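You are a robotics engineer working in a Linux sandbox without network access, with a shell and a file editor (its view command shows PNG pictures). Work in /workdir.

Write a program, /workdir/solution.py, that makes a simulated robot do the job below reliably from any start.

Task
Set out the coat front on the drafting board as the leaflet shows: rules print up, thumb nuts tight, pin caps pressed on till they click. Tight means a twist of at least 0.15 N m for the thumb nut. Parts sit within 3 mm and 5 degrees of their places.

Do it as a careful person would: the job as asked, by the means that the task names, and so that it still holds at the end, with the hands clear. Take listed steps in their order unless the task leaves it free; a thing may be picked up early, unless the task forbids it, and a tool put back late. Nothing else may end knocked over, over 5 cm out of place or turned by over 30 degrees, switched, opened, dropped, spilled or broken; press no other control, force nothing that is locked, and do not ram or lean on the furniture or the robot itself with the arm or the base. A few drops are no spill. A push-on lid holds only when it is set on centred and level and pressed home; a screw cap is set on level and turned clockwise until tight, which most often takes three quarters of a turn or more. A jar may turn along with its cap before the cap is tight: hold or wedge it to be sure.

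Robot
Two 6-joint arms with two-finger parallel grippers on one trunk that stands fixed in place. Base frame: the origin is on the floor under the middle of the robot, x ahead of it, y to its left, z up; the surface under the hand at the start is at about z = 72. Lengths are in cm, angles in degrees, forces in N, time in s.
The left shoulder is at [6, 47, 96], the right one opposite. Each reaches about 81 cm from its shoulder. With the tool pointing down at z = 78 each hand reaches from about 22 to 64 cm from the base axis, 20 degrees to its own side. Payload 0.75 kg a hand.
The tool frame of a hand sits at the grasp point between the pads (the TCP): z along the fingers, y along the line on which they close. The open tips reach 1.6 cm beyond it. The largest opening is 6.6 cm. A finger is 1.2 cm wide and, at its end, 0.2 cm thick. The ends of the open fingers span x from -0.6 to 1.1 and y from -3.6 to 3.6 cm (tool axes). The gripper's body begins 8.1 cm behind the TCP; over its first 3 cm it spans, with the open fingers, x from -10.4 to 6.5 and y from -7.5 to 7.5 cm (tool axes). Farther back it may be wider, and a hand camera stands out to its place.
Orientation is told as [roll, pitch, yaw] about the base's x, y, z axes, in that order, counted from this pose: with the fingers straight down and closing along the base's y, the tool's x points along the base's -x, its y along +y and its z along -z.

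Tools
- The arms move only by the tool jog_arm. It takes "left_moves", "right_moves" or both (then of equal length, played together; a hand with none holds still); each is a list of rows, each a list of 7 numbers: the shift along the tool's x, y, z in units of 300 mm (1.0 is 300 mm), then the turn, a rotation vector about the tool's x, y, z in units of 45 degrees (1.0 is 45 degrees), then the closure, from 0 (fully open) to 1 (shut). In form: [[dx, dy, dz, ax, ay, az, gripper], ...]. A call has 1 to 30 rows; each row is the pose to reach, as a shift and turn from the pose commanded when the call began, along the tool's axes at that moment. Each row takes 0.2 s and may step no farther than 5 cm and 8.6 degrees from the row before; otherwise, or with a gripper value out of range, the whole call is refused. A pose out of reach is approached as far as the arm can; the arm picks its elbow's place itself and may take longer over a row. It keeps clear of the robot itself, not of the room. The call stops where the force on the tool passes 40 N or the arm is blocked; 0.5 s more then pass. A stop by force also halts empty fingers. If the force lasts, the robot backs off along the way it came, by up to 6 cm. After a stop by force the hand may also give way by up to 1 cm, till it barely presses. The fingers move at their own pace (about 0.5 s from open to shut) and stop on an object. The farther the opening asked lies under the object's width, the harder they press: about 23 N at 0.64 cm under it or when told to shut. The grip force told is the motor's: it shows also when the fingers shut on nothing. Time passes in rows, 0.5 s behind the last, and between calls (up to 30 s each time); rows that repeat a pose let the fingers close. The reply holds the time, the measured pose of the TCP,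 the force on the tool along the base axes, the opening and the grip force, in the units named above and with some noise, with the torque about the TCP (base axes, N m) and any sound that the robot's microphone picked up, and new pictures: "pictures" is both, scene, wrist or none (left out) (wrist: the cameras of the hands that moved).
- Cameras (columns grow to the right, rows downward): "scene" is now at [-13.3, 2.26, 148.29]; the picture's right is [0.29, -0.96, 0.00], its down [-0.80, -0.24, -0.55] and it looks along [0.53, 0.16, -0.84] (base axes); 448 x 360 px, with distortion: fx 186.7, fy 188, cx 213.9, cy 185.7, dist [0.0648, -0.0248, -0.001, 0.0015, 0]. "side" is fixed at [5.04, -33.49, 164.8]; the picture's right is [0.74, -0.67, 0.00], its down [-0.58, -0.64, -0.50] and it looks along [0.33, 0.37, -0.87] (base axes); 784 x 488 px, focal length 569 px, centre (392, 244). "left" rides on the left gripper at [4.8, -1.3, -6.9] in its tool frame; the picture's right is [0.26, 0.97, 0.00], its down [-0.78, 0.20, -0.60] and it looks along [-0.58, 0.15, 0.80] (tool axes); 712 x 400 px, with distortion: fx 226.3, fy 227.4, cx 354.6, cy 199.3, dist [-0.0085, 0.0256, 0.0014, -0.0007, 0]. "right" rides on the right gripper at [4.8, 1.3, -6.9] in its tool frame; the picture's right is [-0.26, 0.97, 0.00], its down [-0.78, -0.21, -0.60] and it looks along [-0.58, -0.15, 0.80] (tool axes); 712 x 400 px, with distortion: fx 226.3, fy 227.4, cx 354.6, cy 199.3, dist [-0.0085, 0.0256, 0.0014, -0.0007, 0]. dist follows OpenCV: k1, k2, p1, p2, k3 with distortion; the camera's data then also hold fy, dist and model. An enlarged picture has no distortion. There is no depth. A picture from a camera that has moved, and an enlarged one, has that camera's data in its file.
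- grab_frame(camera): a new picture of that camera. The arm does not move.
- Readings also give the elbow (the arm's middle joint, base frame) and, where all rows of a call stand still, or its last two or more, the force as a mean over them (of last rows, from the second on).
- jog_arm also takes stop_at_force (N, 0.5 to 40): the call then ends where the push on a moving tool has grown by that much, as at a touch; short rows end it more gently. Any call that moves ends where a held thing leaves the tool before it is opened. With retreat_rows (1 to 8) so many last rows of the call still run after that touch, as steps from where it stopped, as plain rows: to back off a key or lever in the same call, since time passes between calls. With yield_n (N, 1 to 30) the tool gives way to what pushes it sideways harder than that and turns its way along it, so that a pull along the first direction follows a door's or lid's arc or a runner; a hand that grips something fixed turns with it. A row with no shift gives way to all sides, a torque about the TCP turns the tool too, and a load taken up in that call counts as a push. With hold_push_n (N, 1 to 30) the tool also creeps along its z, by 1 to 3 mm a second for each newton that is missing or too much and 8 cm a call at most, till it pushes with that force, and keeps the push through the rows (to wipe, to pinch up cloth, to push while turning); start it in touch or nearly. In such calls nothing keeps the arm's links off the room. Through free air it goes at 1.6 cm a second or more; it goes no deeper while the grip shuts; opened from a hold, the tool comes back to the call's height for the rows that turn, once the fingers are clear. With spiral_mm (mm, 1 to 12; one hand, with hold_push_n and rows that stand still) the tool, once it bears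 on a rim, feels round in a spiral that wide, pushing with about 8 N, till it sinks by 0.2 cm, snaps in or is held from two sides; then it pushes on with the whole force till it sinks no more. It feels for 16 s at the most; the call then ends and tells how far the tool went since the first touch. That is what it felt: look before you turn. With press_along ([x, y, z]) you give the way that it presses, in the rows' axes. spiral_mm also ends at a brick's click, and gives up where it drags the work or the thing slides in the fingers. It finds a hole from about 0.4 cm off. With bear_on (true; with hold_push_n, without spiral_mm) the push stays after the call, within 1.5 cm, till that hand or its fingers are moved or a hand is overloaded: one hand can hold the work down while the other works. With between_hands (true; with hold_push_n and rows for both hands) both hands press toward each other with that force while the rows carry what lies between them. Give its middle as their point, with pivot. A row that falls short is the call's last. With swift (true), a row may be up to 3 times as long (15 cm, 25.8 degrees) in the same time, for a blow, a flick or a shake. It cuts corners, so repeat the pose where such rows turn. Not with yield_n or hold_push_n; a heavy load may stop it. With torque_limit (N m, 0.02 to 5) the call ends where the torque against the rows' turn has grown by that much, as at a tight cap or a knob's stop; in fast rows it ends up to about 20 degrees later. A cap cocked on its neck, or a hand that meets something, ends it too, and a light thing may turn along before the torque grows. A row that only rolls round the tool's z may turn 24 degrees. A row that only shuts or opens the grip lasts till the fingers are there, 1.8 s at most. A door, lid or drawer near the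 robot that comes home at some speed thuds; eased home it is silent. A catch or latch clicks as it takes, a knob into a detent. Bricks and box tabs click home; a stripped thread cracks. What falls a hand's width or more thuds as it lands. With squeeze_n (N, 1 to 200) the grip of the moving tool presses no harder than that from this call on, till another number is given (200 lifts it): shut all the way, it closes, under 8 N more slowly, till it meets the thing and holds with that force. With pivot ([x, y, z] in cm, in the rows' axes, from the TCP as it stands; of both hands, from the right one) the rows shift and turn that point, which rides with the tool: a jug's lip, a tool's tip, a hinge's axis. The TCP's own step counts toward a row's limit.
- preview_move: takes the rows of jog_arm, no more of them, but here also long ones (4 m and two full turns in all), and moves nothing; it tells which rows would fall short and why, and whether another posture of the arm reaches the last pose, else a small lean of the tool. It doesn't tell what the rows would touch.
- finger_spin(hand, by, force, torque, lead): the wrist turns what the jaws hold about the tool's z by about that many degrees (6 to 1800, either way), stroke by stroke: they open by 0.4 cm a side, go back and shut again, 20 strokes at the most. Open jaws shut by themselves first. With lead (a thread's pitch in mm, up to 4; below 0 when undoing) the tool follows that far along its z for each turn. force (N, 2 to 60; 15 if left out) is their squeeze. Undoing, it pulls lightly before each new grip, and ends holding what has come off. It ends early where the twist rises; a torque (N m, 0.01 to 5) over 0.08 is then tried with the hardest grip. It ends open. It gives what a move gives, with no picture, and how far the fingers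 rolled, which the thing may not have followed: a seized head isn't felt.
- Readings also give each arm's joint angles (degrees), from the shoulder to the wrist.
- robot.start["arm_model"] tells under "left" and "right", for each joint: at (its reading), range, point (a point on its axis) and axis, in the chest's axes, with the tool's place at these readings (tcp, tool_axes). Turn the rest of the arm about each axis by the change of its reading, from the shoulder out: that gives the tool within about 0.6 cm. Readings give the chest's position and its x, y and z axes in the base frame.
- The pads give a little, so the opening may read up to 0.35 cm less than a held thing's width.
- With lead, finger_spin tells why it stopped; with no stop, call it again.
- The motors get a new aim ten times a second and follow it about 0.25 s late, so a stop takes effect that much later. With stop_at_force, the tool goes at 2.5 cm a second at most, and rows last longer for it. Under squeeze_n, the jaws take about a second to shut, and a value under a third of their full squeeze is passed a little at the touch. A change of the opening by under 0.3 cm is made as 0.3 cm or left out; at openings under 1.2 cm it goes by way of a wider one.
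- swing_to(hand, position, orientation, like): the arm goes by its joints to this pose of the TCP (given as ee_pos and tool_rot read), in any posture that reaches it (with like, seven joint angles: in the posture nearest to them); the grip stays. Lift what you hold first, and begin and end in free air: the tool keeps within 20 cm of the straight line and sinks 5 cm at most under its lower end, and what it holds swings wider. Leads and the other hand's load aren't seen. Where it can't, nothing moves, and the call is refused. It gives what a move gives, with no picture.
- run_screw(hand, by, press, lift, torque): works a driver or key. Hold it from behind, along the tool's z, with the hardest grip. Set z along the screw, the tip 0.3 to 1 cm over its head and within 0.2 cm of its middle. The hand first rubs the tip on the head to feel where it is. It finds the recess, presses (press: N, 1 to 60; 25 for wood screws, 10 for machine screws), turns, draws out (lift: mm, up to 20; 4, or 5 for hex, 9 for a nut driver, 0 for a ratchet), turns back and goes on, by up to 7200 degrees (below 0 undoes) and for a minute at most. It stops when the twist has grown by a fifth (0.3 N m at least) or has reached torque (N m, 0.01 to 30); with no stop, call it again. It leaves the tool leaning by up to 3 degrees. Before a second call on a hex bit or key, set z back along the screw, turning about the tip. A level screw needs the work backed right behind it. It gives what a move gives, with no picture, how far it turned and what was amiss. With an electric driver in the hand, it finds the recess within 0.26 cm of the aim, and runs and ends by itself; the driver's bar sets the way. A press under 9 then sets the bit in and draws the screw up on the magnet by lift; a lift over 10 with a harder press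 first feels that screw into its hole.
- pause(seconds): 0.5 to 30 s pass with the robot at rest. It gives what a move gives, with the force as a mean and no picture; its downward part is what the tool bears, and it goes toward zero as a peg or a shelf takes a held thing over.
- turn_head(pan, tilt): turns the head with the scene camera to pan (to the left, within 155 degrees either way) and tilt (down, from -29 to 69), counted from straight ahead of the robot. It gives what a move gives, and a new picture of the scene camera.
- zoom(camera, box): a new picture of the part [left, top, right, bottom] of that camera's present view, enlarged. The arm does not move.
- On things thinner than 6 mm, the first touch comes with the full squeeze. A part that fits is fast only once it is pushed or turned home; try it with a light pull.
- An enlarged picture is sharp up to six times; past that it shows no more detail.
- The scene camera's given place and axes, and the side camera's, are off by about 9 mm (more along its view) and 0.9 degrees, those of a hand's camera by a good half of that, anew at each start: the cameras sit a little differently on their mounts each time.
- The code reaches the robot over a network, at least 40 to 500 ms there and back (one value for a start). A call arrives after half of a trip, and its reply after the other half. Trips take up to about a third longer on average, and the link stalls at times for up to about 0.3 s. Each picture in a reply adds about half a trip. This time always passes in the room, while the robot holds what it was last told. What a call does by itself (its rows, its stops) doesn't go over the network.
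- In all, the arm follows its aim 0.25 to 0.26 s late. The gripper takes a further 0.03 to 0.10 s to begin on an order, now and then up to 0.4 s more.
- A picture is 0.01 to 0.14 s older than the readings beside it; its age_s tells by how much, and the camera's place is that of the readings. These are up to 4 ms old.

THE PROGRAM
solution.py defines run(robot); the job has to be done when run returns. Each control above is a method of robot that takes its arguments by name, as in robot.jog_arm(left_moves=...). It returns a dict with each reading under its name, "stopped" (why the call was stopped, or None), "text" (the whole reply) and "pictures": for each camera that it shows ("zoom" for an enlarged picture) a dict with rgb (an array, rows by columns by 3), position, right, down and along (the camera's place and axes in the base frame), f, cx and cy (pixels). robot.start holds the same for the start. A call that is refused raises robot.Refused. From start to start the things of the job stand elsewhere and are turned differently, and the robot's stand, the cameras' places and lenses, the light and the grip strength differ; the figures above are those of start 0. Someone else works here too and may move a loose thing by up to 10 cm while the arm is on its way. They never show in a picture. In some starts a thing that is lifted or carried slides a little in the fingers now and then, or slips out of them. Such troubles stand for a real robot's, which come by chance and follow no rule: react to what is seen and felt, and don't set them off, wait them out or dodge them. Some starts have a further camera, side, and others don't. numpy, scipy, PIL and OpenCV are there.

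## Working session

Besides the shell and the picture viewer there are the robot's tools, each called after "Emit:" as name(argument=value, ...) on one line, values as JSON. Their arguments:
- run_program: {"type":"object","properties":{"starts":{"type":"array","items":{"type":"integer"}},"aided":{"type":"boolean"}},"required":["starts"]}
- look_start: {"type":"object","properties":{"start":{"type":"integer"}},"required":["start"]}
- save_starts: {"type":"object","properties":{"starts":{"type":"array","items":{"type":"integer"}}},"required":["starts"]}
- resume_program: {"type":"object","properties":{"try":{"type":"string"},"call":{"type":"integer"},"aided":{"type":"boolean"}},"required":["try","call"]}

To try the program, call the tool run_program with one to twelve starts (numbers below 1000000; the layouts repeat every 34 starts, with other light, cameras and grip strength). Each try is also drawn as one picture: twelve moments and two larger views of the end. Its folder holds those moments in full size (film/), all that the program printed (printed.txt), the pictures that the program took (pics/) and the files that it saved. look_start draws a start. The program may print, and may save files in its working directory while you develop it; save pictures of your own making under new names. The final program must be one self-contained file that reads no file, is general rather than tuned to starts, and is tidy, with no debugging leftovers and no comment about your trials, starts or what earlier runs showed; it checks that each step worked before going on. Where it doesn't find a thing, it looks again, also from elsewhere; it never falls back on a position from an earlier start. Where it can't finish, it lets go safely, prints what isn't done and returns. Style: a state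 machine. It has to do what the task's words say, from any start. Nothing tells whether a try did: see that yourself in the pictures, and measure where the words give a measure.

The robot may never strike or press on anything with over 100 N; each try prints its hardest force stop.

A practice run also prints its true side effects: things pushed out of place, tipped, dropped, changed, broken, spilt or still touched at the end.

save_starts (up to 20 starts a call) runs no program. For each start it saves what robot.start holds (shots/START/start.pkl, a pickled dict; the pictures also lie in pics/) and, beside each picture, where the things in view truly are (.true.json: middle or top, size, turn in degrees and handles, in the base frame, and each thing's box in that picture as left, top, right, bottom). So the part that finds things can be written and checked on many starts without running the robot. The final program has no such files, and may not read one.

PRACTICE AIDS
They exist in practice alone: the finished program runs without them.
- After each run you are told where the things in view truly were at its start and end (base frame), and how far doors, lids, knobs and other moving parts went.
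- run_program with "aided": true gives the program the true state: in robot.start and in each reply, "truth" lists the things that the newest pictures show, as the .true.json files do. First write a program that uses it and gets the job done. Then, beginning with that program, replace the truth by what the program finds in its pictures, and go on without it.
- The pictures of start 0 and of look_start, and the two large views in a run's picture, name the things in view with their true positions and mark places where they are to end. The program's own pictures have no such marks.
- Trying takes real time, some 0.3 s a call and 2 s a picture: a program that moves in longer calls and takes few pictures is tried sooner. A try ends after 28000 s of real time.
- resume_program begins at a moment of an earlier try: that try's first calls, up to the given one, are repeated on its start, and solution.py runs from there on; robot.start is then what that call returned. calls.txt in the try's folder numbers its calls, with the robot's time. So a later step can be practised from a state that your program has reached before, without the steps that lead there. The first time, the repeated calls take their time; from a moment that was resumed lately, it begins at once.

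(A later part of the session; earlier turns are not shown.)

```bash
cd /workdir && sed -n 330,800p src/80_job.py
```

```text
            if (thing.shape is CAP and self.clicked) or np.linalg.norm(arm.force) > 35 or arm.tool[2, 3] < T[2, 3] - 0.9:
                break
        height = apply(arm.tool, finger_points(0))[:, 2].min()
        arm.play([(arm.command + resting) / 2, resting])
        arm.move(raised(arm.tool, 2.0), pace=1.5, touching=True)
        return height


# ----------------------------------------------------------------------------
# The job as a state machine: each state does one step, checks it, and names the next state
# ----------------------------------------------------------------------------

State = Enum('State', 'PREPARE CHOOSE SEARCH DRAW_CLOSER LOCATE PLAN PICK CARRY SET_DOWN INSERT CHECK RUN_DOWN TIGHTEN '
                      'PRESS RECOVER FINISH REPORT END')
FULL_STRETCH = 72.0  # up to here from a shoulder a hand can still work among the parts on the board
DRAW = 3.9  # how far the board is drawn closer if it stands beyond that
PATIENCE = 16  # setbacks at one place before giving up


class Job:
    def __init__(self, robot):
        self.robot, self.things = robot, []
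        self.board = Board(self.things)
        self.hands = Hands(robot, self.board)
        self.places, self.place, self.thing, self.move = [], None, None, None
        self.misses, self.lost_at, self.seen_at = [], None, None
        self.setbacks, self.mishaps_in_a_row = Counter(), 0
        self.home, self.draws = None, 0
        self.state = State.PREPARE

    @property
    def arm(self):
        return self.hands.arm

    def run(self):
        while self.state is not State.END:
            trace_state(self)  #D
            try:
                self.state, self.mishaps_in_a_row = getattr(self, self.state.name.lower())(), 0
            except Exception:
                log('!! MISHAP', traceback.format_exc().splitlines()[-1]); isinstance(sys.exc_info()[1], Mishap) or log('!! CRASH', traceback.format_exc())  #D
                self.mishaps_in_a_row += 1
                if self.state is not State.FINISH:
                    self.state = self.setback(State.RECOVER)
                elif self.mishaps_in_a_row > 3:
                    self.state = State.REPORT

    def setback(self, state):
        """Counts a setback and goes on with state, unless there have been too many."""
        log('!! SETBACK in', self.state.name, self.place and self.place.shape.name, '->', state.name)  #D
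        self.setbacks[self.place] += 1
        return state if self.setbacks[self.place] < PATIENCE else State.FINISH

    def prepare(self):
        """Finds the board, and calibrates both arms against it."""
        for arm in self.hands.arms:
            arm.swing(self.hands.rest_pose(arm))
        if self.board.T is None and not find_board(self.robot, self.board):
            return State.FINISH
        for arm in self.hands.arms:
            calibrated = calibrate(arm)
            arm.move(raised(arm.tool, 8), self.hands.rest_pose(arm))
            if not calibrated:
                return self.setback(State.PREPARE)
        self.places, self.home = leaflet(self.board, self.hands.arms), self.board.T[:3, 3]
        self.place = self.places[0]
        self.draws = 5 * any(stretch(self.hands.arms, place) > FULL_STRETCH for place in self.places)
        return State.SEARCH

    def loose(self, shape):
        return [thing for thing in self.things if thing.shape is shape and not thing.place]

    def missing(self):
        lacking = Counter(place.shape for place in self.places)
        lacking.subtract(thing.shape for thing in self.things if thing.quality >= SURE)
        return [shape for shape, count in lacking.items() if count > 0]

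    def lookouts(self):
        """Points to look at, from how far, and along which heading: first where a part was lost, then all over."""
        x, y = self.board.T[:2, 3]
        first = [(x, y + step, 23, 0.0) for step in (25, 37, -25, -37, -49, 48)]
        closer = [(x + dx, y + dy, 19, None) for dx, dy in grid([-13, 0, 13], np.arange(-54, 55, 12))]
        if self.lost_at is None:
            return first + sorted(closer, key=lambda spot: abs(spot[1] - y + 36))
        around = [(*self.lost_at[:2], 20, lengthwise) for lengthwise in (0.0, np.pi / 2)]
        return around + sorted(first + closer, key=lambda spot: np.linalg.norm(self.lost_at[:2] - spot[:2]))

    def search(self):
        """Looks over the table till every part is found."""
        for x, y, distance, lengthwise in self.lookouts():
            if not self.missing():
                break
            point = np.array([x, y, BOARD_Z])
            view = self.hands.view_of(point, distance, lengthwise)
            if view:
                log(keep(view, 'search'), 'search', point, [shape.name for shape in self.missing()])  #D
                self.hands.scan(view, point, self.missing())
        self.lost_at, missing = None, self.missing()
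        self.forget(lambda thing: thing.quality < SURE and thing.shape not in missing)
        if self.loose(self.place.shape):
            return State.CHOOSE
        self.setbacks[self.place] += PATIENCE // 2
        return self.setback(State.SEARCH)

    def forget(self, is_doubtful):
        self.things[:] = [thing for thing in self.things if thing.place or not is_doubtful(thing)]

    def lose(self, thing):
        self.things.remove(thing)
        self.lost_at = thing.middle

    def draw_closer(self):
        """Draws a board that stands too far off a little way toward the robot."""
        board = self.board.T
        axis, left = board[:3, np.abs(board[0, :2]).argmax()], DRAW - np.linalg.norm(board[:3, 3] - self.home)
        self.draws = (self.draws - 1) * (left > 0.5)
        if not self.draws:
            return State.CHOOSE
        self.hands.draw_board(-np.sign(axis[0]) * axis * left)
        return State.DRAW_CLOSER

    def choose(self):
        """Picks the next place and a part for it. All nuts are run down before any is tightened."""
        waiting = [place for place in self.places if not place.done]
        if self.draws:
            return State.DRAW_CLOSER
        if not waiting:
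            return State.FINISH
        place = min((place for place in waiting if place.shape is waiting[0].shape), key=lambda place: place.settled and place.shape is NUT)
        if place is not self.place:
            self.place, self.misses = place, []
            self.hands.listen_anew()
        self.thing = next((thing for thing in self.things if thing.place is place), None)
        if self.thing:
            return State.CHECK
        if not self.loose(place.shape) or (self.lost_at is not None and self.missing()):
            return State.SEARCH

        def reluctance(thing):
            stands_high = thing.middle[2] > BOARD_Z + 0.6
            return np.linalg.norm(thing.middle - place.T[:3, 3]) + 50 * (thing.quality < SURE) - 25 * stands_high

        self.thing, self.lost_at = min(self.loose(place.shape), key=reluctance), None
        return State.LOCATE if isinstance(place.shape, Plate) or self.thing.quality < 0.85 or place.move else State.PLAN

    def locate(self):
        """Takes a close look at the part, which may be at its place after all."""
        thing, shape = self.thing, self.thing.shape
        view = self.hands.study(shape, thing.T)
        if not view:
            return State.PLAN
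        fit = shape.best_fit(view, thing.T, shape.doubt(thing.T, 0.5, 0.7, 3), 8, (10, 5, 3, 2))
        if isinstance(shape, Round):
            fit = self.hands.examine(view, shape, fit)
        elif shape.straight:
            fit = shape.slid(view, fit)
        log(keep(view, 'locate', fit), shape.name, 'locate %.2f %.2f' % (fit.merit, fit.in_sight), fit.T[:3, 3], tw(twist_between(thing.T, fit.T)))  #D
        if fit.merit < 0.55:
            self.lose(thing)
            self.hands.scan(view, thing.middle, [shape])
            return self.setback(State.CHOOSE)
        thing.T, thing.quality = at_rest(shape, fit.T), 1.0
        if self.place.move and self.place.gap(fit.T) < self.place.highest:
            thing.place = self.place
            return self.fastening()
        return State.PLAN

    def plan(self):
        """Decides on the part's next move."""
        self.move = first_move(self.hands.arms, self.board, self.thing, self.place, self.misses)
        if self.move: log('plan', self.move.arm.name, 'final' if self.move.final else 'transfer', self.move.target[:3, 3], 'tilts', [lean(T @ self.move.hold) for T in (self.move.source, self.move.target)], 'hold', self.move.hold[:3, 3], 'sweep', round(self.move.sweep / DEG), np.array(first_move.note))  #D
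        if not self.move:
            self.forget(lambda other: other is not self.thing and other.quality < 0.85 and self.thing.covers(other.middle, 5))
            self.setbacks[self.place] += PATIENCE // 4
            return self.setback(State.LOCATE)
        return State.PICK

    def pick(self):
        """Looks at the part once more from just above it, and takes it."""
        thing, shape, (arm, source, hold, *_) = self.thing, self.thing.shape, self.move
        grasp = source @ hold
        back = UP - grasp[:3, 2]
        arm.set_opening(shape.width + PLAY + 0.6)
        self.hands.travel(arm, shifted(grasp, 3.2 * back / np.linalg.norm(back)), dwell=1, pictures='wrist')
        prior = shape.doubt(thing.T, 0.35, 0.25, 2 if abs(thing.T[2, 2]) > 0.99 else 5)
        fit = self.hands.refit(arm.look(), shape, thing.T, prior, (12, 6, 3, 2), either_way=True)
        if fit.merit < 0.45:
            return self.missed(grasp, State.LOCATE)
        thing.T, marks = at_rest(shape, fit.T), np.vstack([shape.middle, shape.holes])
        if np.linalg.norm(apply(thing.T, marks) - apply(source, marks), axis=1).max() > 0.8:
            return self.setback(State.PLAN)
        source = spun(thing.T, source) if isinstance(shape, Round) else thing.T
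        grasp, self.move = source @ hold, self.move._replace(source=source)
        arm.set_opening(shape.width + PLAY)
        short = self.hands.reach_down(grasp)
        taken = short < shape.leeway + 0.06 * min(len(self.misses), 4) and self.hands.take(thing, raised(grasp, short))
        self.hands.withdraw()
        return State.CARRY if taken else self.missed(grasp, State.LOCATE)

    def missed(self, grasp, state):
        self.misses.append(grasp)
        return self.setback(state)

    def target(self):
        """Where the held part is to go; a round one is turned so that the hand comes there as planned."""
        T = self.board.T @ self.move.target
        return spun(T, T @ self.move.hold @ inv(self.arm.hold)) if isinstance(self.thing.shape, Round) else T

    def turn_back(self):
        """Makes the place where the held part came from its target."""
        self.move = self.move._replace(target=inv(self.board.T) @ self.move.source, final=False)

    def carry(self):
        """Brings the part over its target, and sees how it sits in the fingers."""
        height = self.place.entry + 1.0 if self.move.final else 1.5
        self.hands.travel(self.arm, raised(self.target(), height) @ self.arm.hold, dwell=1, pictures='wrist')
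        seen = self.hands.check_hold()
        if not self.move.final:
            return State.SET_DOWN
        if seen:
            return State.INSERT
        self.turn_back()
        return self.missed(self.move.source @ self.move.hold, State.CARRY)

    def set_down(self):
        """Puts the part down where it can be taken with another hold."""
        target = self.target()
        self.hands.put_down(target)
        self.thing.T = target
        return self.setback(State.LOCATE if self.misses or abs(target[2, 2]) < 0.9 else State.PLAN)

    def insert(self):
        """Lowers the part onto its pins or into its hole, and lets go of it when it is seen to be there.
        Where the camera judges a rule worst, along its length, the aim is varied as long as no pin is caught."""
        arm, place, shape = self.arm, self.place, self.thing.shape
        away = -np.r_[arm.tool[:2, 0], 0] / np.linalg.norm(arm.tool[:2, 0])
        shifts = [0, 0, 0.35, -0.35, 0.65, 0] if isinstance(shape, Plate) else [0] * 6
        for attempt in range(6):
            arm.settle(raised(self.target(), place.entry + 0.35) @ arm.hold, 0.15, 0.7, 2)
            arm.wait(pictures='wrist')
            self.hands.check_hold()
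            heights = np.r_[place.entry + 0.2, np.arange(place.entry - 0.1, -0.4, -0.3)]
            self.hands.lower(shifted(self.target(), shifts[0] * away), heights, place.entry + 0.1)
            seen = self.hands.check_hold()
            miss = apply(arm.held, shape.holes) - apply(self.target(), shape.holes)
            off, heights = np.linalg.norm(miss[:, :2], axis=1).max(), miss[:, 2]
            log('  INSERT', shape.name, attempt, seen, 'shift', shifts[0], 'off %.2f height %.2f of %.2f' % (off, heights.max(), place.caught), miss[:, 2])  #D
            if ((seen or attempt) and off < place.margin and heights.max() < place.caught) or (shape is CAP and self.hands.clicked):
                return self.let_go()
            arm.move(raised(arm.tool, max(0.3, place.entry + 0.6 - heights.min())), pace=1.0, touching=True)
            if attempt and heights.max() > place.entry + 1.2:
                break
            shifts = shifts[int(heights.min() > place.caught):]
        self.turn_back()
        return self.missed(self.move.source @ self.move.hold, State.CARRY)

    def let_go(self):
        """The part has reached its place; a nut stays in the fingers to be screwed on."""
        place, thing = self.place, self.thing
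        thing.place, place.move, place.presses = place, self.move, 0
        if thing.shape is NUT:
            thing.T = self.arm.held
            return State.RUN_DOWN
        thing.T = self.board.T @ self.move.target
        self.hands.loosen()
        self.hands.withdraw()
        return State.PRESS if thing.shape is CAP else State.CHECK

    def fastening(self):
        """The state that follows when the part is at its place."""
        place = self.place
        if place.shape is NUT:
            return State.TIGHTEN if place.settled else State.RUN_DOWN
        place.done = place.settled = place.shape is not CAP
        return State.CHOOSE if place.done else State.PRESS

    def check(self):
        """Looks whether the part, which the hand has left, is at its place; a rule that may hang is pressed down."""
        place, thing, shape = self.place, self.thing, self.thing.shape
        threaded = shape is NUT and thing.T[2, 3] < place.T[2, 3] + 0.5
        view = None if threaded else self.hands.study(shape, thing.T)
        if not view:
            return self.fastening()
        fit = self.hands.refit(view, shape, thing.T, shape.doubt(thing.T, 0.15, 0.3, 1.5), either_way=True)
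        gap, self.seen_at = place.gap(fit.T) if fit.merit > (0.35 if isinstance(shape, Plate) else 0.5) else np.inf, fit.T
        log('CHECK', shape.name, '%.2f' % fit.merit, ((apply(fit.T, shape.holes) - apply(thing.T, shape.holes)) * 10).ravel())  #D
        if isinstance(shape, Plate) and gap < np.inf and place.presses < 5:
            if gap > 0.2:
                highest = max(apply(inv(self.board.T) @ fit.T, shape.holes), key=lambda hole: hole[2])
                place.may_hang_on.append(min(PINS, key=lambda pin: np.linalg.norm(highest[:2] - pin)))
            if place.may_hang_on:
                return State.PRESS
        if gap < place.highest or place.settled:
            return self.fastening()
        thing.place = None
        return self.setback(State.LOCATE)

    def run_down(self):
        """Screws the nut on till it nearly touches the rule."""
        height, stuck = self.hands.screw(self.thing, 0.15)
        if height > 0.15 and not stuck:
            return self.setback(State.CHECK)
        if height > 0.5:
            self.thing.place, self.move = None, self.place.move._replace(source=self.thing.T)
            return self.setback(State.PICK)
        self.place.settled = True
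        return State.CHOOSE

    def tighten(self):
        """Turns the nut on till it withstands the twist."""
        height, stuck = self.hands.screw(self.thing, -np.inf)
        self.place.done = stuck and height < 0.35
        return State.CHOOSE if self.place.done else self.setback(State.TIGHTEN)

    def press(self):
        """Presses a cap on till it clicks, or a rule down beside a pin, and feels whether it is down."""
        place, thing, shape = self.place, self.thing, self.thing.shape
        if shape is CAP:
            if not self.hands.clicked:
                self.hands.press(thing, apply(place.T, np.array([UP * (CAP.height + 0.1)])), (10, 6, 4, 4, 3, 3, 3, 3, 3, 3))
            place.done = self.hands.clicked
            return State.CHOOSE if place.done else self.setback(State.CHECK)
        place.presses += 1
        pin, points = place.may_hang_on[-1], apply(self.seen_at, np.c_[shape.spine, np.full(len(shape.spine), shape.height)])
        apart = np.linalg.norm(points - apply(self.board.T, np.r_[pin, 0]), axis=1)
        gap = self.hands.press(thing, points[np.argsort(apart)[:4]], (4, 4)) - place.T[2, 3] - shape.height
        log('  TOUCH', shape.name, pin, '%.2f' % gap)  #D
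        if gap < 0.12:
            place.may_hang_on = [other for other in place.may_hang_on if other != pin]
        return State.CHECK

    def recover(self):
        """After a mishap: lets go of a part that is stuck or gone, backs off, and takes up the work again."""
        arm, thing = self.arm, self.thing
        if not self.places:
            return State.PREPARE
        if self.move:
            self.misses.append(self.move.source @ self.move.hold)
        if arm.load and (thing.place or self.mishaps_in_a_row > 1 or arm.opening < thing.shape.width - 1.0
                         or np.linalg.norm(arm.held[:3, 3] - self.move.source[:3, 3]) < 1.5):
            self.hands.loosen()
            if not thing.place:
                self.lose(thing)
                for place in self.places if self.board.under(thing.middle, 5) else ():
                    place.done &= not isinstance(place.shape, Plate)
        arm.move(raised(arm.tool, 4), pace=2.0, touching=True)
        arm.swing(arm.told)
        return State.CARRY if arm.load else State.CHOOSE

    def finish(self):
        """Puts back what is still in the hand, and takes the hands clear."""
        arm = self.arm
        if arm and arm.load and not self.thing.place and self.mishaps_in_a_row < 2:
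            self.turn_back()
            self.hands.travel(arm, raised(self.target(), 1.5) @ arm.hold)
            self.hands.put_down(self.target())
        if arm and arm.load:
            self.hands.loosen()
        self.hands.park()
        return State.REPORT

    def report(self):
        undone = Counter(place.shape.name for place in self.places if not place.done)
        if not self.places:
            print('Nothing is done: the drafting board could not be made out.')
        elif undone:
            print('Not done:', ', '.join(f'{count} x {name}' for name, count in undone.items()))
        else:
            print('The coat front is set out.')
        return State.END


def run(robot):
    return debug_run(robot)  #D
    Job(robot).run()
```

```bash
cd /workdir && cat src/10_geometry.py src/20_view.py src/30_board.py
```

```text
from collections import Counter, namedtuple
from copy import copy
from enum import Enum

import cv2
import numpy as np

cv2.setNumThreads(1)

# ----------------------------------------------------------------------------
# Rigid-body helpers (cm, radians; a twist is a shift and a turn in world axes)
# ----------------------------------------------------------------------------

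DEG = np.pi / 180
UP = np.array([0.0, 0.0, 1.0])
DOWNWARD = np.diag([-1.0, 1.0, -1.0])


def pose(R=np.eye(3), p=(0, 0, 0)):
    T = np.eye(4)
    T[:3, :3], T[:3, 3] = R, p
    return T


def inv(T):
    return pose(T[:3, :3].T, -T[:3, :3].T @ T[:3, 3])


def apply(T, points):
    return np.asarray(points, float) @ T[:3, :3].T + T[:3, 3]


def turn(vector):
    return cv2.Rodrigues(np.array(vector, float))[0]


def rot(axis, angle):
    """Rotation about axis 0, 1 or 2, for one angle or an array of them."""
    R = np.zeros(np.shape(angle) + (3, 3))
    i, j = (axis + 1) % 3, (axis + 2) % 3
    R[..., axis, axis] = 1
    R[..., i, i] = R[..., j, j] = np.cos(angle)
    R[..., j, i] = np.sin(angle)
    R[..., i, j] = -np.sin(angle)
    return R


def rotvec(R):
    sine = np.array([R[2, 1] - R[1, 2], R[0, 2] - R[2, 0], R[1, 0] - R[0, 1]]) / 2
    size, cosine = np.linalg.norm(sine), (np.trace(R) - 1) / 2
    if cosine < -0.9:
        return cv2.Rodrigues(np.ascontiguousarray(R))[0].ravel()
    return sine * np.arctan2(size, cosine) / max(size, 1e-12)


def nudged(T, twist):
    return pose(turn(twist[3:]) @ T[:3, :3], T[:3, 3] + twist[:3])


def twist_between(A, B):
    return np.r_[B[:3, 3] - A[:3, 3], rotvec(B[:3, :3] @ A[:3, :3].T)]


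def shifted(T, shift):
    return pose(T[:3, :3], T[:3, 3] + shift)


def raised(T, height):
    return shifted(T, height * UP)


def flat(x, y, z, yaw=0.0):
    return pose(rot(2, yaw), (x, y, z))


def heading(vector):
    return np.arctan2(vector[1], vector[0])


def wrap(angle):
    return (angle + np.pi) % (2 * np.pi) - np.pi


def spun(T, like):
    """The pose T turned about its own z until it is nearest to the pose like."""
    M = T[:3, :3].T @ like[:3, :3]
    return T @ flat(0, 0, 0, np.arctan2(M[1, 0] - M[0, 1], M[0, 0] + M[1, 1]))


def poses(R, p):
    T = np.zeros(np.broadcast_shapes(R.shape[:-2], p.shape[:-1]) + (4, 4))
    T[..., :3, :3], T[..., :3, 3], T[..., 3, 3] = R, p, 1
    return T


def carry(T, points):
    """The points under each of many poses."""
    return points @ np.swapaxes(T[..., :3, :3], -1, -2) + T[..., None, :3, 3]


def grid(*axes):
    return np.stack(np.meshgrid(*axes, indexing='ij'), -1).reshape(-1, len(axes))


def tool_down(yaw, tilt=0.0):
    """Fingers down, their tips swung out by tilt toward the heading yaw."""
    return rot(2, yaw) @ rot(1, -np.asarray(tilt)) @ DOWNWARD


def twists_about(centre, axes, point):
    """Twists at point (columns) for unit shifts along, and turns about, axes through centre."""
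    J = np.zeros((6, 6))
    J[:3, :3] = J[3:, 3:] = axes
    J[:3, 3:] = np.cross(axes.T, point - centre).T
    return J


def stiffness(cm, degrees):
    """Information matrix of a pose that is known to within so many cm and degrees."""
    return np.diag(np.r_[np.ones(3) * cm, np.ones(3) * degrees * DEG] ** -2.0)


# ----------------------------------------------------------------------------
# Arm kinematics. Joints: azimuth, shoulder, elbow, forearm roll, wrist, hand roll
# ----------------------------------------------------------------------------

UPPER_ARM = np.array([5.955, 0.0, 30.0])
FOREARM, HAND = 30.0, 19.97
FLANGE = np.array([[0.0, 0, 1], [0, 1, 0], [-1, 0, 0]])
TIP, PAD = 1.6, 0.33  # the middle of the fingertips, along the tool's z and x


def forward(shoulder, q):
    """The tool's pose, and a point on and the direction of each joint's axis."""
    base = rot(2, q[0])
    upper = base @ rot(1, q[1])
    fore = upper @ rot(1, q[2] - np.pi / 2) @ rot(0, q[3])
    hand = fore @ rot(1, q[4]) @ rot(0, q[5])
    elbow = shoulder + upper @ UPPER_ARM
    wrist = elbow + FOREARM * fore[:, 0]
    points = np.array([shoulder, shoulder, elbow, wrist, wrist, wrist])
    axes = np.array([UP, base[:, 1], base[:, 1], fore[:, 0], fore[:, 1], hand[:, 0]])
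    return pose(hand @ FLANGE, wrist + HAND * hand[:, 0]), points, axes


def inverse(shoulder, T, bend=1.0):
    """Elbow-up joint angles, and the wrist's distance from the shoulder, for one pose or many."""
    d = T[..., :3, 3] - HAND * T[..., :3, 2] - shoulder
    span, upper = np.linalg.norm(d, axis=-1), np.linalg.norm(UPPER_ARM)
    offset = np.arctan2(UPPER_ARM[0], UPPER_ARM[2])
    fold = np.arccos(np.clip((span ** 2 - upper ** 2 - FOREARM ** 2) / (2 * upper * FOREARM), -1, 1))
    azimuth = np.arctan2(d[..., 1], d[..., 0])
    pitch = (np.arctan2(np.hypot(d[..., 0], d[..., 1]), d[..., 2]) - offset
             - np.arctan2(FOREARM * np.sin(fold), upper + FOREARM * np.cos(fold)))
    fore = rot(2, azimuth) @ rot(1, pitch + fold + offset - np.pi / 2)
    W = np.swapaxes(fore, -1, -2) @ T[..., :3, :3] @ FLANGE.T
    return np.stack([azimuth, pitch, fold + offset,
                     np.arctan2(bend * W[..., 1, 0], -bend * W[..., 2, 0]),
                     bend * np.arccos(np.clip(W[..., 0, 0], -1, 1)),
                     np.arctan2(bend * W[..., 0, 1], bend * W[..., 0, 2])], -1), span


# Sections of a finger: tool z, half its width, and its inner and outer face beyond half the opening.
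FINGER = np.array([[-8.1, 2.7, 0.9, 2.7], [-4.5, 2.8, 0.62, 2.6], [-2.0, 1.85, 0.36, 1.7],
                   [0.0, 1.1, 0.16, 0.8], [TIP, 0.58, 0.0, 0.25]])


def finger_section(z):
    return [np.interp(z, FINGER[:, 0], FINGER[:, k]) for k in (1, 2, 3)]


def finger_points(opening, play=0.0):
    """Points on the fingers, in the tool frame, as they open by play from the given opening."""
    sections = []
    for z in (TIP, 1.0, 0.3, -0.5, -1.4, -2.4, -3.4, -4.5):
        half, inner, outer = finger_section(z)
        faces = opening / 2 + np.array([inner, outer + play / 2])
        sections.append(grid(PAD + half * np.linspace(-1, 1, 3 if z > 0 else 4), np.r_[faces, -faces], [z]))
    return np.vstack(sections)


# Points on the gripper's body, its camera, its cable bracket and the wrist.
BODY = np.vstack([grid([-3.3, 3.3], np.linspace(-7.5, 7.5, 7), [-8.1]), grid([5.0], [-2.5, 0, 2.5], [-6.8]),
                  grid([6.6], [-2.5, 0, 2.5], [-8.3]), grid([-10.8, -8], [-2.3, 0, 2.3], [-10, -14]),
                  grid([-3.5, 3.5], [-3.5, 3.5], [-12, -22])])


# ----------------------------------------------------------------------------
# Pictures, and fitting a model's edges to them
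# ----------------------------------------------------------------------------

class View:
    """A picture with its camera's pose; for a hand camera also the hand's."""

    def __init__(self, picture):
        self.rgb = np.ascontiguousarray(picture['rgb'])
        self.focal = np.array([picture['f'], picture.get('fy', picture['f'])])
        self.centre = np.array([picture['cx'], picture['cy']]) - 0.5
        self.dist = np.array(picture.get('dist', np.zeros(5)), float)
        u, _, vt = np.linalg.svd(np.array([picture[k] for k in ('right', 'down', 'along')], float).T)
        self.told = self.camera = pose(u @ vt, picture['position'])
        self.tool = self.opening = self.q = self.covered = None
        self.log = np.log(self.rgb.astype(np.float32) + 12)

    def project(self, points):
        P = apply(inv(self.camera), points)
        depth = np.maximum(P[..., 2], 0.01)
        x, y, k = P[..., 0] / depth, P[..., 1] / depth, self.dist
        r = np.minimum(x * x + y * y, 4)
        gain = 1 + r * (k[0] + r * k[1])
        bend = (x * x + y * y) < 4
        return np.stack([x * gain + bend * (2 * k[2] * x * y + k[3] * (r + 2 * x * x)),
                         y * gain + bend * (k[2] * (r + 2 * y * y) + 2 * k[3] * x * y)], -1) * self.focal + self.centre

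    def behind_fingers(self, points, margin):
        tool = inv(self.tool)
        start, eye = apply(tool, points), apply(tool, self.camera[:3, 3])
        depth = np.linspace(TIP, eye[2] + 0.3, 28)
        share = (depth - start[:, 2:]) / (eye[2] - start[:, 2:])
        x, y = (start[:, k:k + 1] + share * (eye[k] - start[:, k:k + 1]) for k in (0, 1))
        x, y = np.abs(x - PAD), np.abs(y) - self.opening / 2
        half, inner, outer = finger_section(depth)
        return ((share > 0) & (x < half + margin) & (y > inner - margin) & (y < outer + margin)).any(1)

    def shows(self, points, margin=0.15):
        """Which points lie inside the picture, and not behind this hand's own fingers."""
        u = self.project(points)
        seen = ((u > 3) & (u < np.array(self.rgb.shape[1::-1]) - 4)).all(-1)
        if self.covered is not None:
            seen[seen] = self.covered[u[seen, 1].astype(int), u[seen, 0].astype(int)] == 0
        if self.tool is not None and seen.any():
            seen[seen] = ~self.behind_fingers(np.asarray(points)[seen], margin)
        return seen

    def beneath(self, things):
        """The same view, which no longer shows what these things cover."""
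        view, mask = copy(self), np.zeros(self.rgb.shape[:2], np.uint8)
        for thing in things:
            thing.shape.paint(mask, self, thing.T)
        view.covered = cv2.dilate(mask, np.ones((7, 7)))
        return view

    def sample(self, image, pixels):
        pixels = np.clip(pixels, -9, 9999).astype(np.float32)
        return cv2.remap(image, pixels[..., 0], pixels[..., 1], cv2.INTER_LINEAR, borderMode=cv2.BORDER_REPLICATE)

    def plan(self, image, centre, half, scale):
        """The level square around centre seen from above (rows along x), and its points."""
        steps = np.arange(-round(half * scale), round(half * scale) + 1) / scale
        points = grid(steps, steps, [0]).reshape(len(steps), len(steps), 3) + centre
        return self.sample(image, self.project(points)), points


class Fit:
    """A pose fitted to a picture, with its information matrix and the share of edges that agree."""

    def __init__(self, T, information=np.zeros((6, 6)), kinds=np.zeros(0, int), agrees=np.zeros(0, bool)):
        self.T, self.information, self.kinds, self.agrees = T, information, kinds, agrees
        self.seen, self.agreeing = len(agrees), int(agrees.sum())
        self.share = self.agreeing / max(self.seen, 1)
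        self.merit = self.in_sight = 0.0

    def __lt__(self, other):
        return self.merit < other.merit


def fit_edges(view, model, T, prior, reaches, anchor=None):
    """Moves the pose T until the model's edges lie on the picture's.

    The model gives edge points with their direction and outward normal, and scores the
    profiles across them. prior ties the pose to anchor; reaches are search widths in pixels.
    """
    anchor = T if anchor is None else anchor
    for reach in reaches:
        points, along, outward, kinds = model.edges(view, T)
        if len(points) < 6:
            return Fit(T)
        world = apply(T, points)
        pixels = view.project(world)
        slope = np.stack([view.project(world + 1e-3 * e) - pixels for e in np.eye(3)], -1) * 1e3
        tangent = np.einsum('nij,nj->ni', slope, along @ T[:3, :3].T)
        tangent /= np.linalg.norm(tangent, axis=1, keepdims=True) + 1e-9
        normal = tangent[:, ::-1] * [-1, 1]
        scale = np.einsum('ni,nij,nj->n', normal, slope, outward @ T[:3, :3].T)
        normal *= np.where(scale < 0, -1, 1)[:, None]
        offsets = np.arange(-reach - 6, reach + 6.1, 0.5)
        line = pixels[:, None] + normal[:, None] * offsets[:, None]
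        profiles = sum(view.sample(model.image(view), line + side * tangent[:, None]) for side in (-1, 0, 1)) / 3
        score, strength = model.score(profiles, np.arange(12, len(offsets) - 12), kinds, np.abs(scale))
        before, at, after = score[:, :-2], score[:, 1:-1], score[:, 2:]
        peaks = np.where((at >= before) & (at > after), strength[:, 1:-1], 0)
        places = offsets[13:-13] + 0.25 * np.clip((after - before) / np.maximum(2 * at - before - after, 1e-6), -1, 1)
        gradient = np.einsum('ni,nij->nj', normal, slope)
        spread, rows = max(0.3 * reach, 0.8), np.arange(len(points))
        for _ in range(4):
            world = apply(T, points)
            now = ((view.project(world) - pixels) * normal).sum(1)
            votes = peaks * np.exp(-0.5 * ((places - now[:, None]) / spread) ** 2)
            best = votes.argmax(1)
            miss, vote = places[rows, best] - now, votes[rows, best]
            weight = vote / (vote + 0.15) / (spread ** 2 + miss ** 2)
            J = np.c_[gradient, np.cross(world - T[:3, 3], gradient)]
            information = J.T @ (J * weight[:, None])
            T = nudged(T, np.linalg.solve(information + prior, J.T @ (weight * miss) + prior @ twist_between(T, anchor)))
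    agrees = (vote > 0.1) & (np.abs(miss) < 1.0 + view.focal[0] / 2000)
    fit = Fit(T, information, kinds, agrees)
    fit.marks = (view.project(apply(T, points)), agrees)  #D
    return fit


def polyline(corners, step, closed=False):
    """Evenly spaced points along a plane polyline with their direction and right-hand normal."""
    corners = np.array(corners, float)
    pieces = []
    for a, b in zip(corners, np.roll(corners, -1, 0)[:None if closed else -1]):
        length = np.linalg.norm(b - a)
        count = max(1, round(length / step))
        d = (b - a) / length
        xy = a + (np.arange(count)[:, None] + 0.5) / count * (b - a)
        pieces.append(np.c_[xy, np.tile([0, d[0], d[1], 0, d[1], -d[0], 0], (count, 1))])
    return np.vstack(pieces)


def circle(centre, radius, count, start=0.0, sweep=2 * np.pi):
    angles = start + sweep * np.arange(count) / count
    return np.array(centre) + radius * np.c_[np.cos(angles), np.sin(angles)]


def rectangle(centre, length, width):
    return np.array(centre) + np.array([[1, 1], [-1, 1], [-1, -1], [1, -1]]) * [length / 2, width / 2]


# ----------------------------------------------------------------------------
# The drafting board. Its frame: middle of the top face, x toward TOP, y toward the labels
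# ----------------------------------------------------------------------------

TABLE_Z, BOARD_Z = 72.0, 74.0
BOARD_SIZE = (34.0, 24.0)
TOP, CHEST, WAIST, POCKET, SIDE, FRONT = 13.5, 2.1, -7.1, -12.5, 6.5, -6.5
PINS = {(TOP, SIDE): 2.3, (TOP, -0.4): 2.3, (TOP, FRONT): 1.8, (CHEST, SIDE): 2.3, (CHEST, FRONT): 1.8,
        (WAIST, SIDE): 1.8, (WAIST, FRONT): 2.3, (POCKET, SIDE): 1.8, (POCKET, FRONT): 1.8}
PIN_WIDTH = 0.6
STUDS = [pin for pin in PINS if pin[0] in (TOP, POCKET) and pin[1] in (SIDE, FRONT)]
BUTTONHOLES = [(-2.5, -9.8), (-8.8, -9.8)]
PRINTED = ([[(x, -8.5), (x, 9.0)] for x in (TOP, CHEST, WAIST, POCKET)]
           + [[(-16.0, y), (15.5, y)] for y in (SIDE, FRONT)] + [[(WAIST, FRONT), (TOP, -0.4)]])
LABEL = ((WAIST, 10.4), 4.4, 1.8)


class Board:
    """The board's printed lines, its outline and the rules laid on it, as an edge model."""
    LINE, RIM, PATCH, RULE = range(4)

    def __init__(self, things):
        self.T, self.things, self.found_at, self.adrift = None, things, [], False
        groups = ([(polyline(line, 0.4), self.LINE) for line in PRINTED]
                  + [(polyline(rectangle((0, 0), *BOARD_SIZE), 0.6, True), self.RIM)]
                  + [(polyline(rectangle(*LABEL), 0.4, True), self.PATCH)]
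                  + [(polyline(circle(hole, 0.45, 10), 1, True), self.PATCH) for hole in BUTTONHOLES])
        samples = np.vstack([group for group, _ in groups])
        kinds = np.concatenate([np.full(len(group), kind) for group, kind in groups])
        free = np.linalg.norm(samples[:, None, :2] - np.array(list(PINS)), axis=2).min(1) > 0.9
        self.samples, self.kinds = samples[free], kinds[free]

    def corners(self):
        return apply(self.T, np.c_[rectangle((0, 0), *BOARD_SIZE), np.zeros(4)])

    def under(self, point, margin=0.0):
        return (np.abs(apply(inv(self.T), point)[:2]) < np.array(BOARD_SIZE) / 2 + margin).all()

    def image(self, view):
        return view.log

    def edges(self, view, T):
        hidden, groups = np.zeros(view.rgb.shape[:2], np.uint8), []

        def add(rows, kinds):
            u = view.project(apply(T, rows[:, :3])).astype(int)
            keep = cv2.dilate(hidden, np.ones((9, 9)))[u[:, 1], u[:, 0]] == 0
            groups.append((rows[keep], kinds[keep]))

        for k in np.argsort([-thing.T[2, 3] for thing in self.things]):
            thing = self.things[k]
            local = inv(self.T) @ thing.T
            if thing.place and thing.place.done and isinstance(thing.shape, Plate):
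                points, along, outward, kinds = thing.shape.edges(view, T @ local)
                rows = np.c_[apply(local, points), along @ local[:3, :3].T, outward @ local[:3, :3].T]
                rows = rows[kinds == Plate.OUTLINE][::2]
                add(rows, np.full(len(rows), self.RULE + k))
            if self.under(thing.middle, thing.shape.radius + 3):
                thing.shape.paint(hidden, view, T @ local)
        seen = view.shows(apply(T, self.samples[:, :3]), 0.3)
        add(self.samples[seen], self.kinds[seen])
        rows, kinds = (np.concatenate(column) for column in zip(*groups))
        return rows[:, :3], rows[:, 3:6], rows[:, 6:], kinds

    def score(self, profiles, at, kinds, scale):
        rows, red = np.arange(len(profiles))[:, None], profiles[..., 0]
        smooth, total = cv2.blur(red, (3, 1)), np.cumsum(red, 1)
        wide = np.clip(np.round(0.16 * scale + 3), 3, 10).astype(int)[:, None]
        core = np.maximum(wide // 2 - 1, 1)
        middle = (total[rows, at + core] - total[rows, at - core - 1]) / (2 * core + 1)
        left, right = smooth[rows, at - wide], smooth[rows, at + wide]
        line = (left + right) / 2 - middle - 0.3 * np.abs(left - right)
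        level = np.exp(smooth)
        step = (level[:, at - 2] - level[:, at + 2]) / np.maximum(level[:, at - 6], level[:, at + 6])
        score = np.choose(kinds[:, None], [line, step, -step], mode='clip')
        strength = np.clip((score - 0.05) / 0.2, 0, 1)
        for kind in np.unique(kinds[kinds >= self.RULE]):
            own, shape = kinds == kind, self.things[kind - self.RULE].shape
            score[own], strength[own] = shape.score(profiles[own], at, np.full(own.sum(), shape.OUTLINE), scale[own])
        return score, strength

    def follow(self, view):
        """Fits the board in a view; if it has been pushed or slid (adrift), it is moved with all that lies on it."""
        fit = fit_edges(view, self, self.T, stiffness(0.5, 1.0), (6, 3, 2))
        if fit.seen > 100 and fit.share < 0.65:
            for guess in [self.T] + self.guesses(view, self.T[:3, 3], 31)[:2]:
                other = fit_edges(view, self, guess, stiffness(1, 1), (16, 8, 4, 2))
                if other.agreeing > max(100, 1.3 * fit.agreeing) and other.share > 0.65:
                    fit = other
            log('!! board doubted', fit.seen, fit.agreeing, tw(twist_between(self.T, fit.T)))  #D
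        T = flat(*fit.T[:2, 3], BOARD_Z, heading(fit.T[:2, 0]))
        moved = np.abs(apply(T @ inv(self.T), self.corners()) - self.corners()).max()
        doubt = 0.2 + 0.02 * np.linalg.norm(view.camera[:3, 3] - T[:3, 3])
        if fit.agreeing > 100 and fit.share > 0.65 and (moved > doubt or self.adrift):
            log('!! BOARD MOVED', fit.seen, fit.agreeing, tw(twist_between(self.T, fit.T)))  #D
            self.move_to(T)
            self.adrift = False
        return fit

    def move_to(self, T):
        for thing in self.things:
            if self.under(thing.middle):
                thing.T = T @ inv(self.T) @ thing.T
        self.T = T

    def guesses(self, view, centre, half):
        """Poses of the board in the square around centre, by matching its drawing; best first."""
        scale = 3
        plan, points = view.plan(cv2.GaussianBlur(view.log[..., 0], (0, 0), 0.7), centre, half, scale)
        plan = np.clip(cv2.GaussianBlur(plan - cv2.medianBlur(plan, 5), (0, 0), 1), -0.1, 0.02)
        ink = self.samples[self.kinds == self.LINE, :2]
        found, size = [], 19 * scale
        for yaw in np.arange(0, 360, 3) * DEG:
            drawing = np.zeros((2 * size + 1, 2 * size + 1), np.float32)
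            spots = np.round(ink @ rot(2, yaw)[:2, :2].T * scale).astype(int) + size
            drawing[spots[:, 0], spots[:, 1]] = -1
            match = cv2.matchTemplate(plan, cv2.GaussianBlur(drawing, (0, 0), 1), cv2.TM_CCOEFF_NORMED)
            row, column = np.unravel_index(match.argmax(), match.shape)
            found.append((match.max(), flat(*points[row + size, column + size], yaw)))
        return [T for _, T in sorted(found, key=lambda entry: -entry[0])]
```

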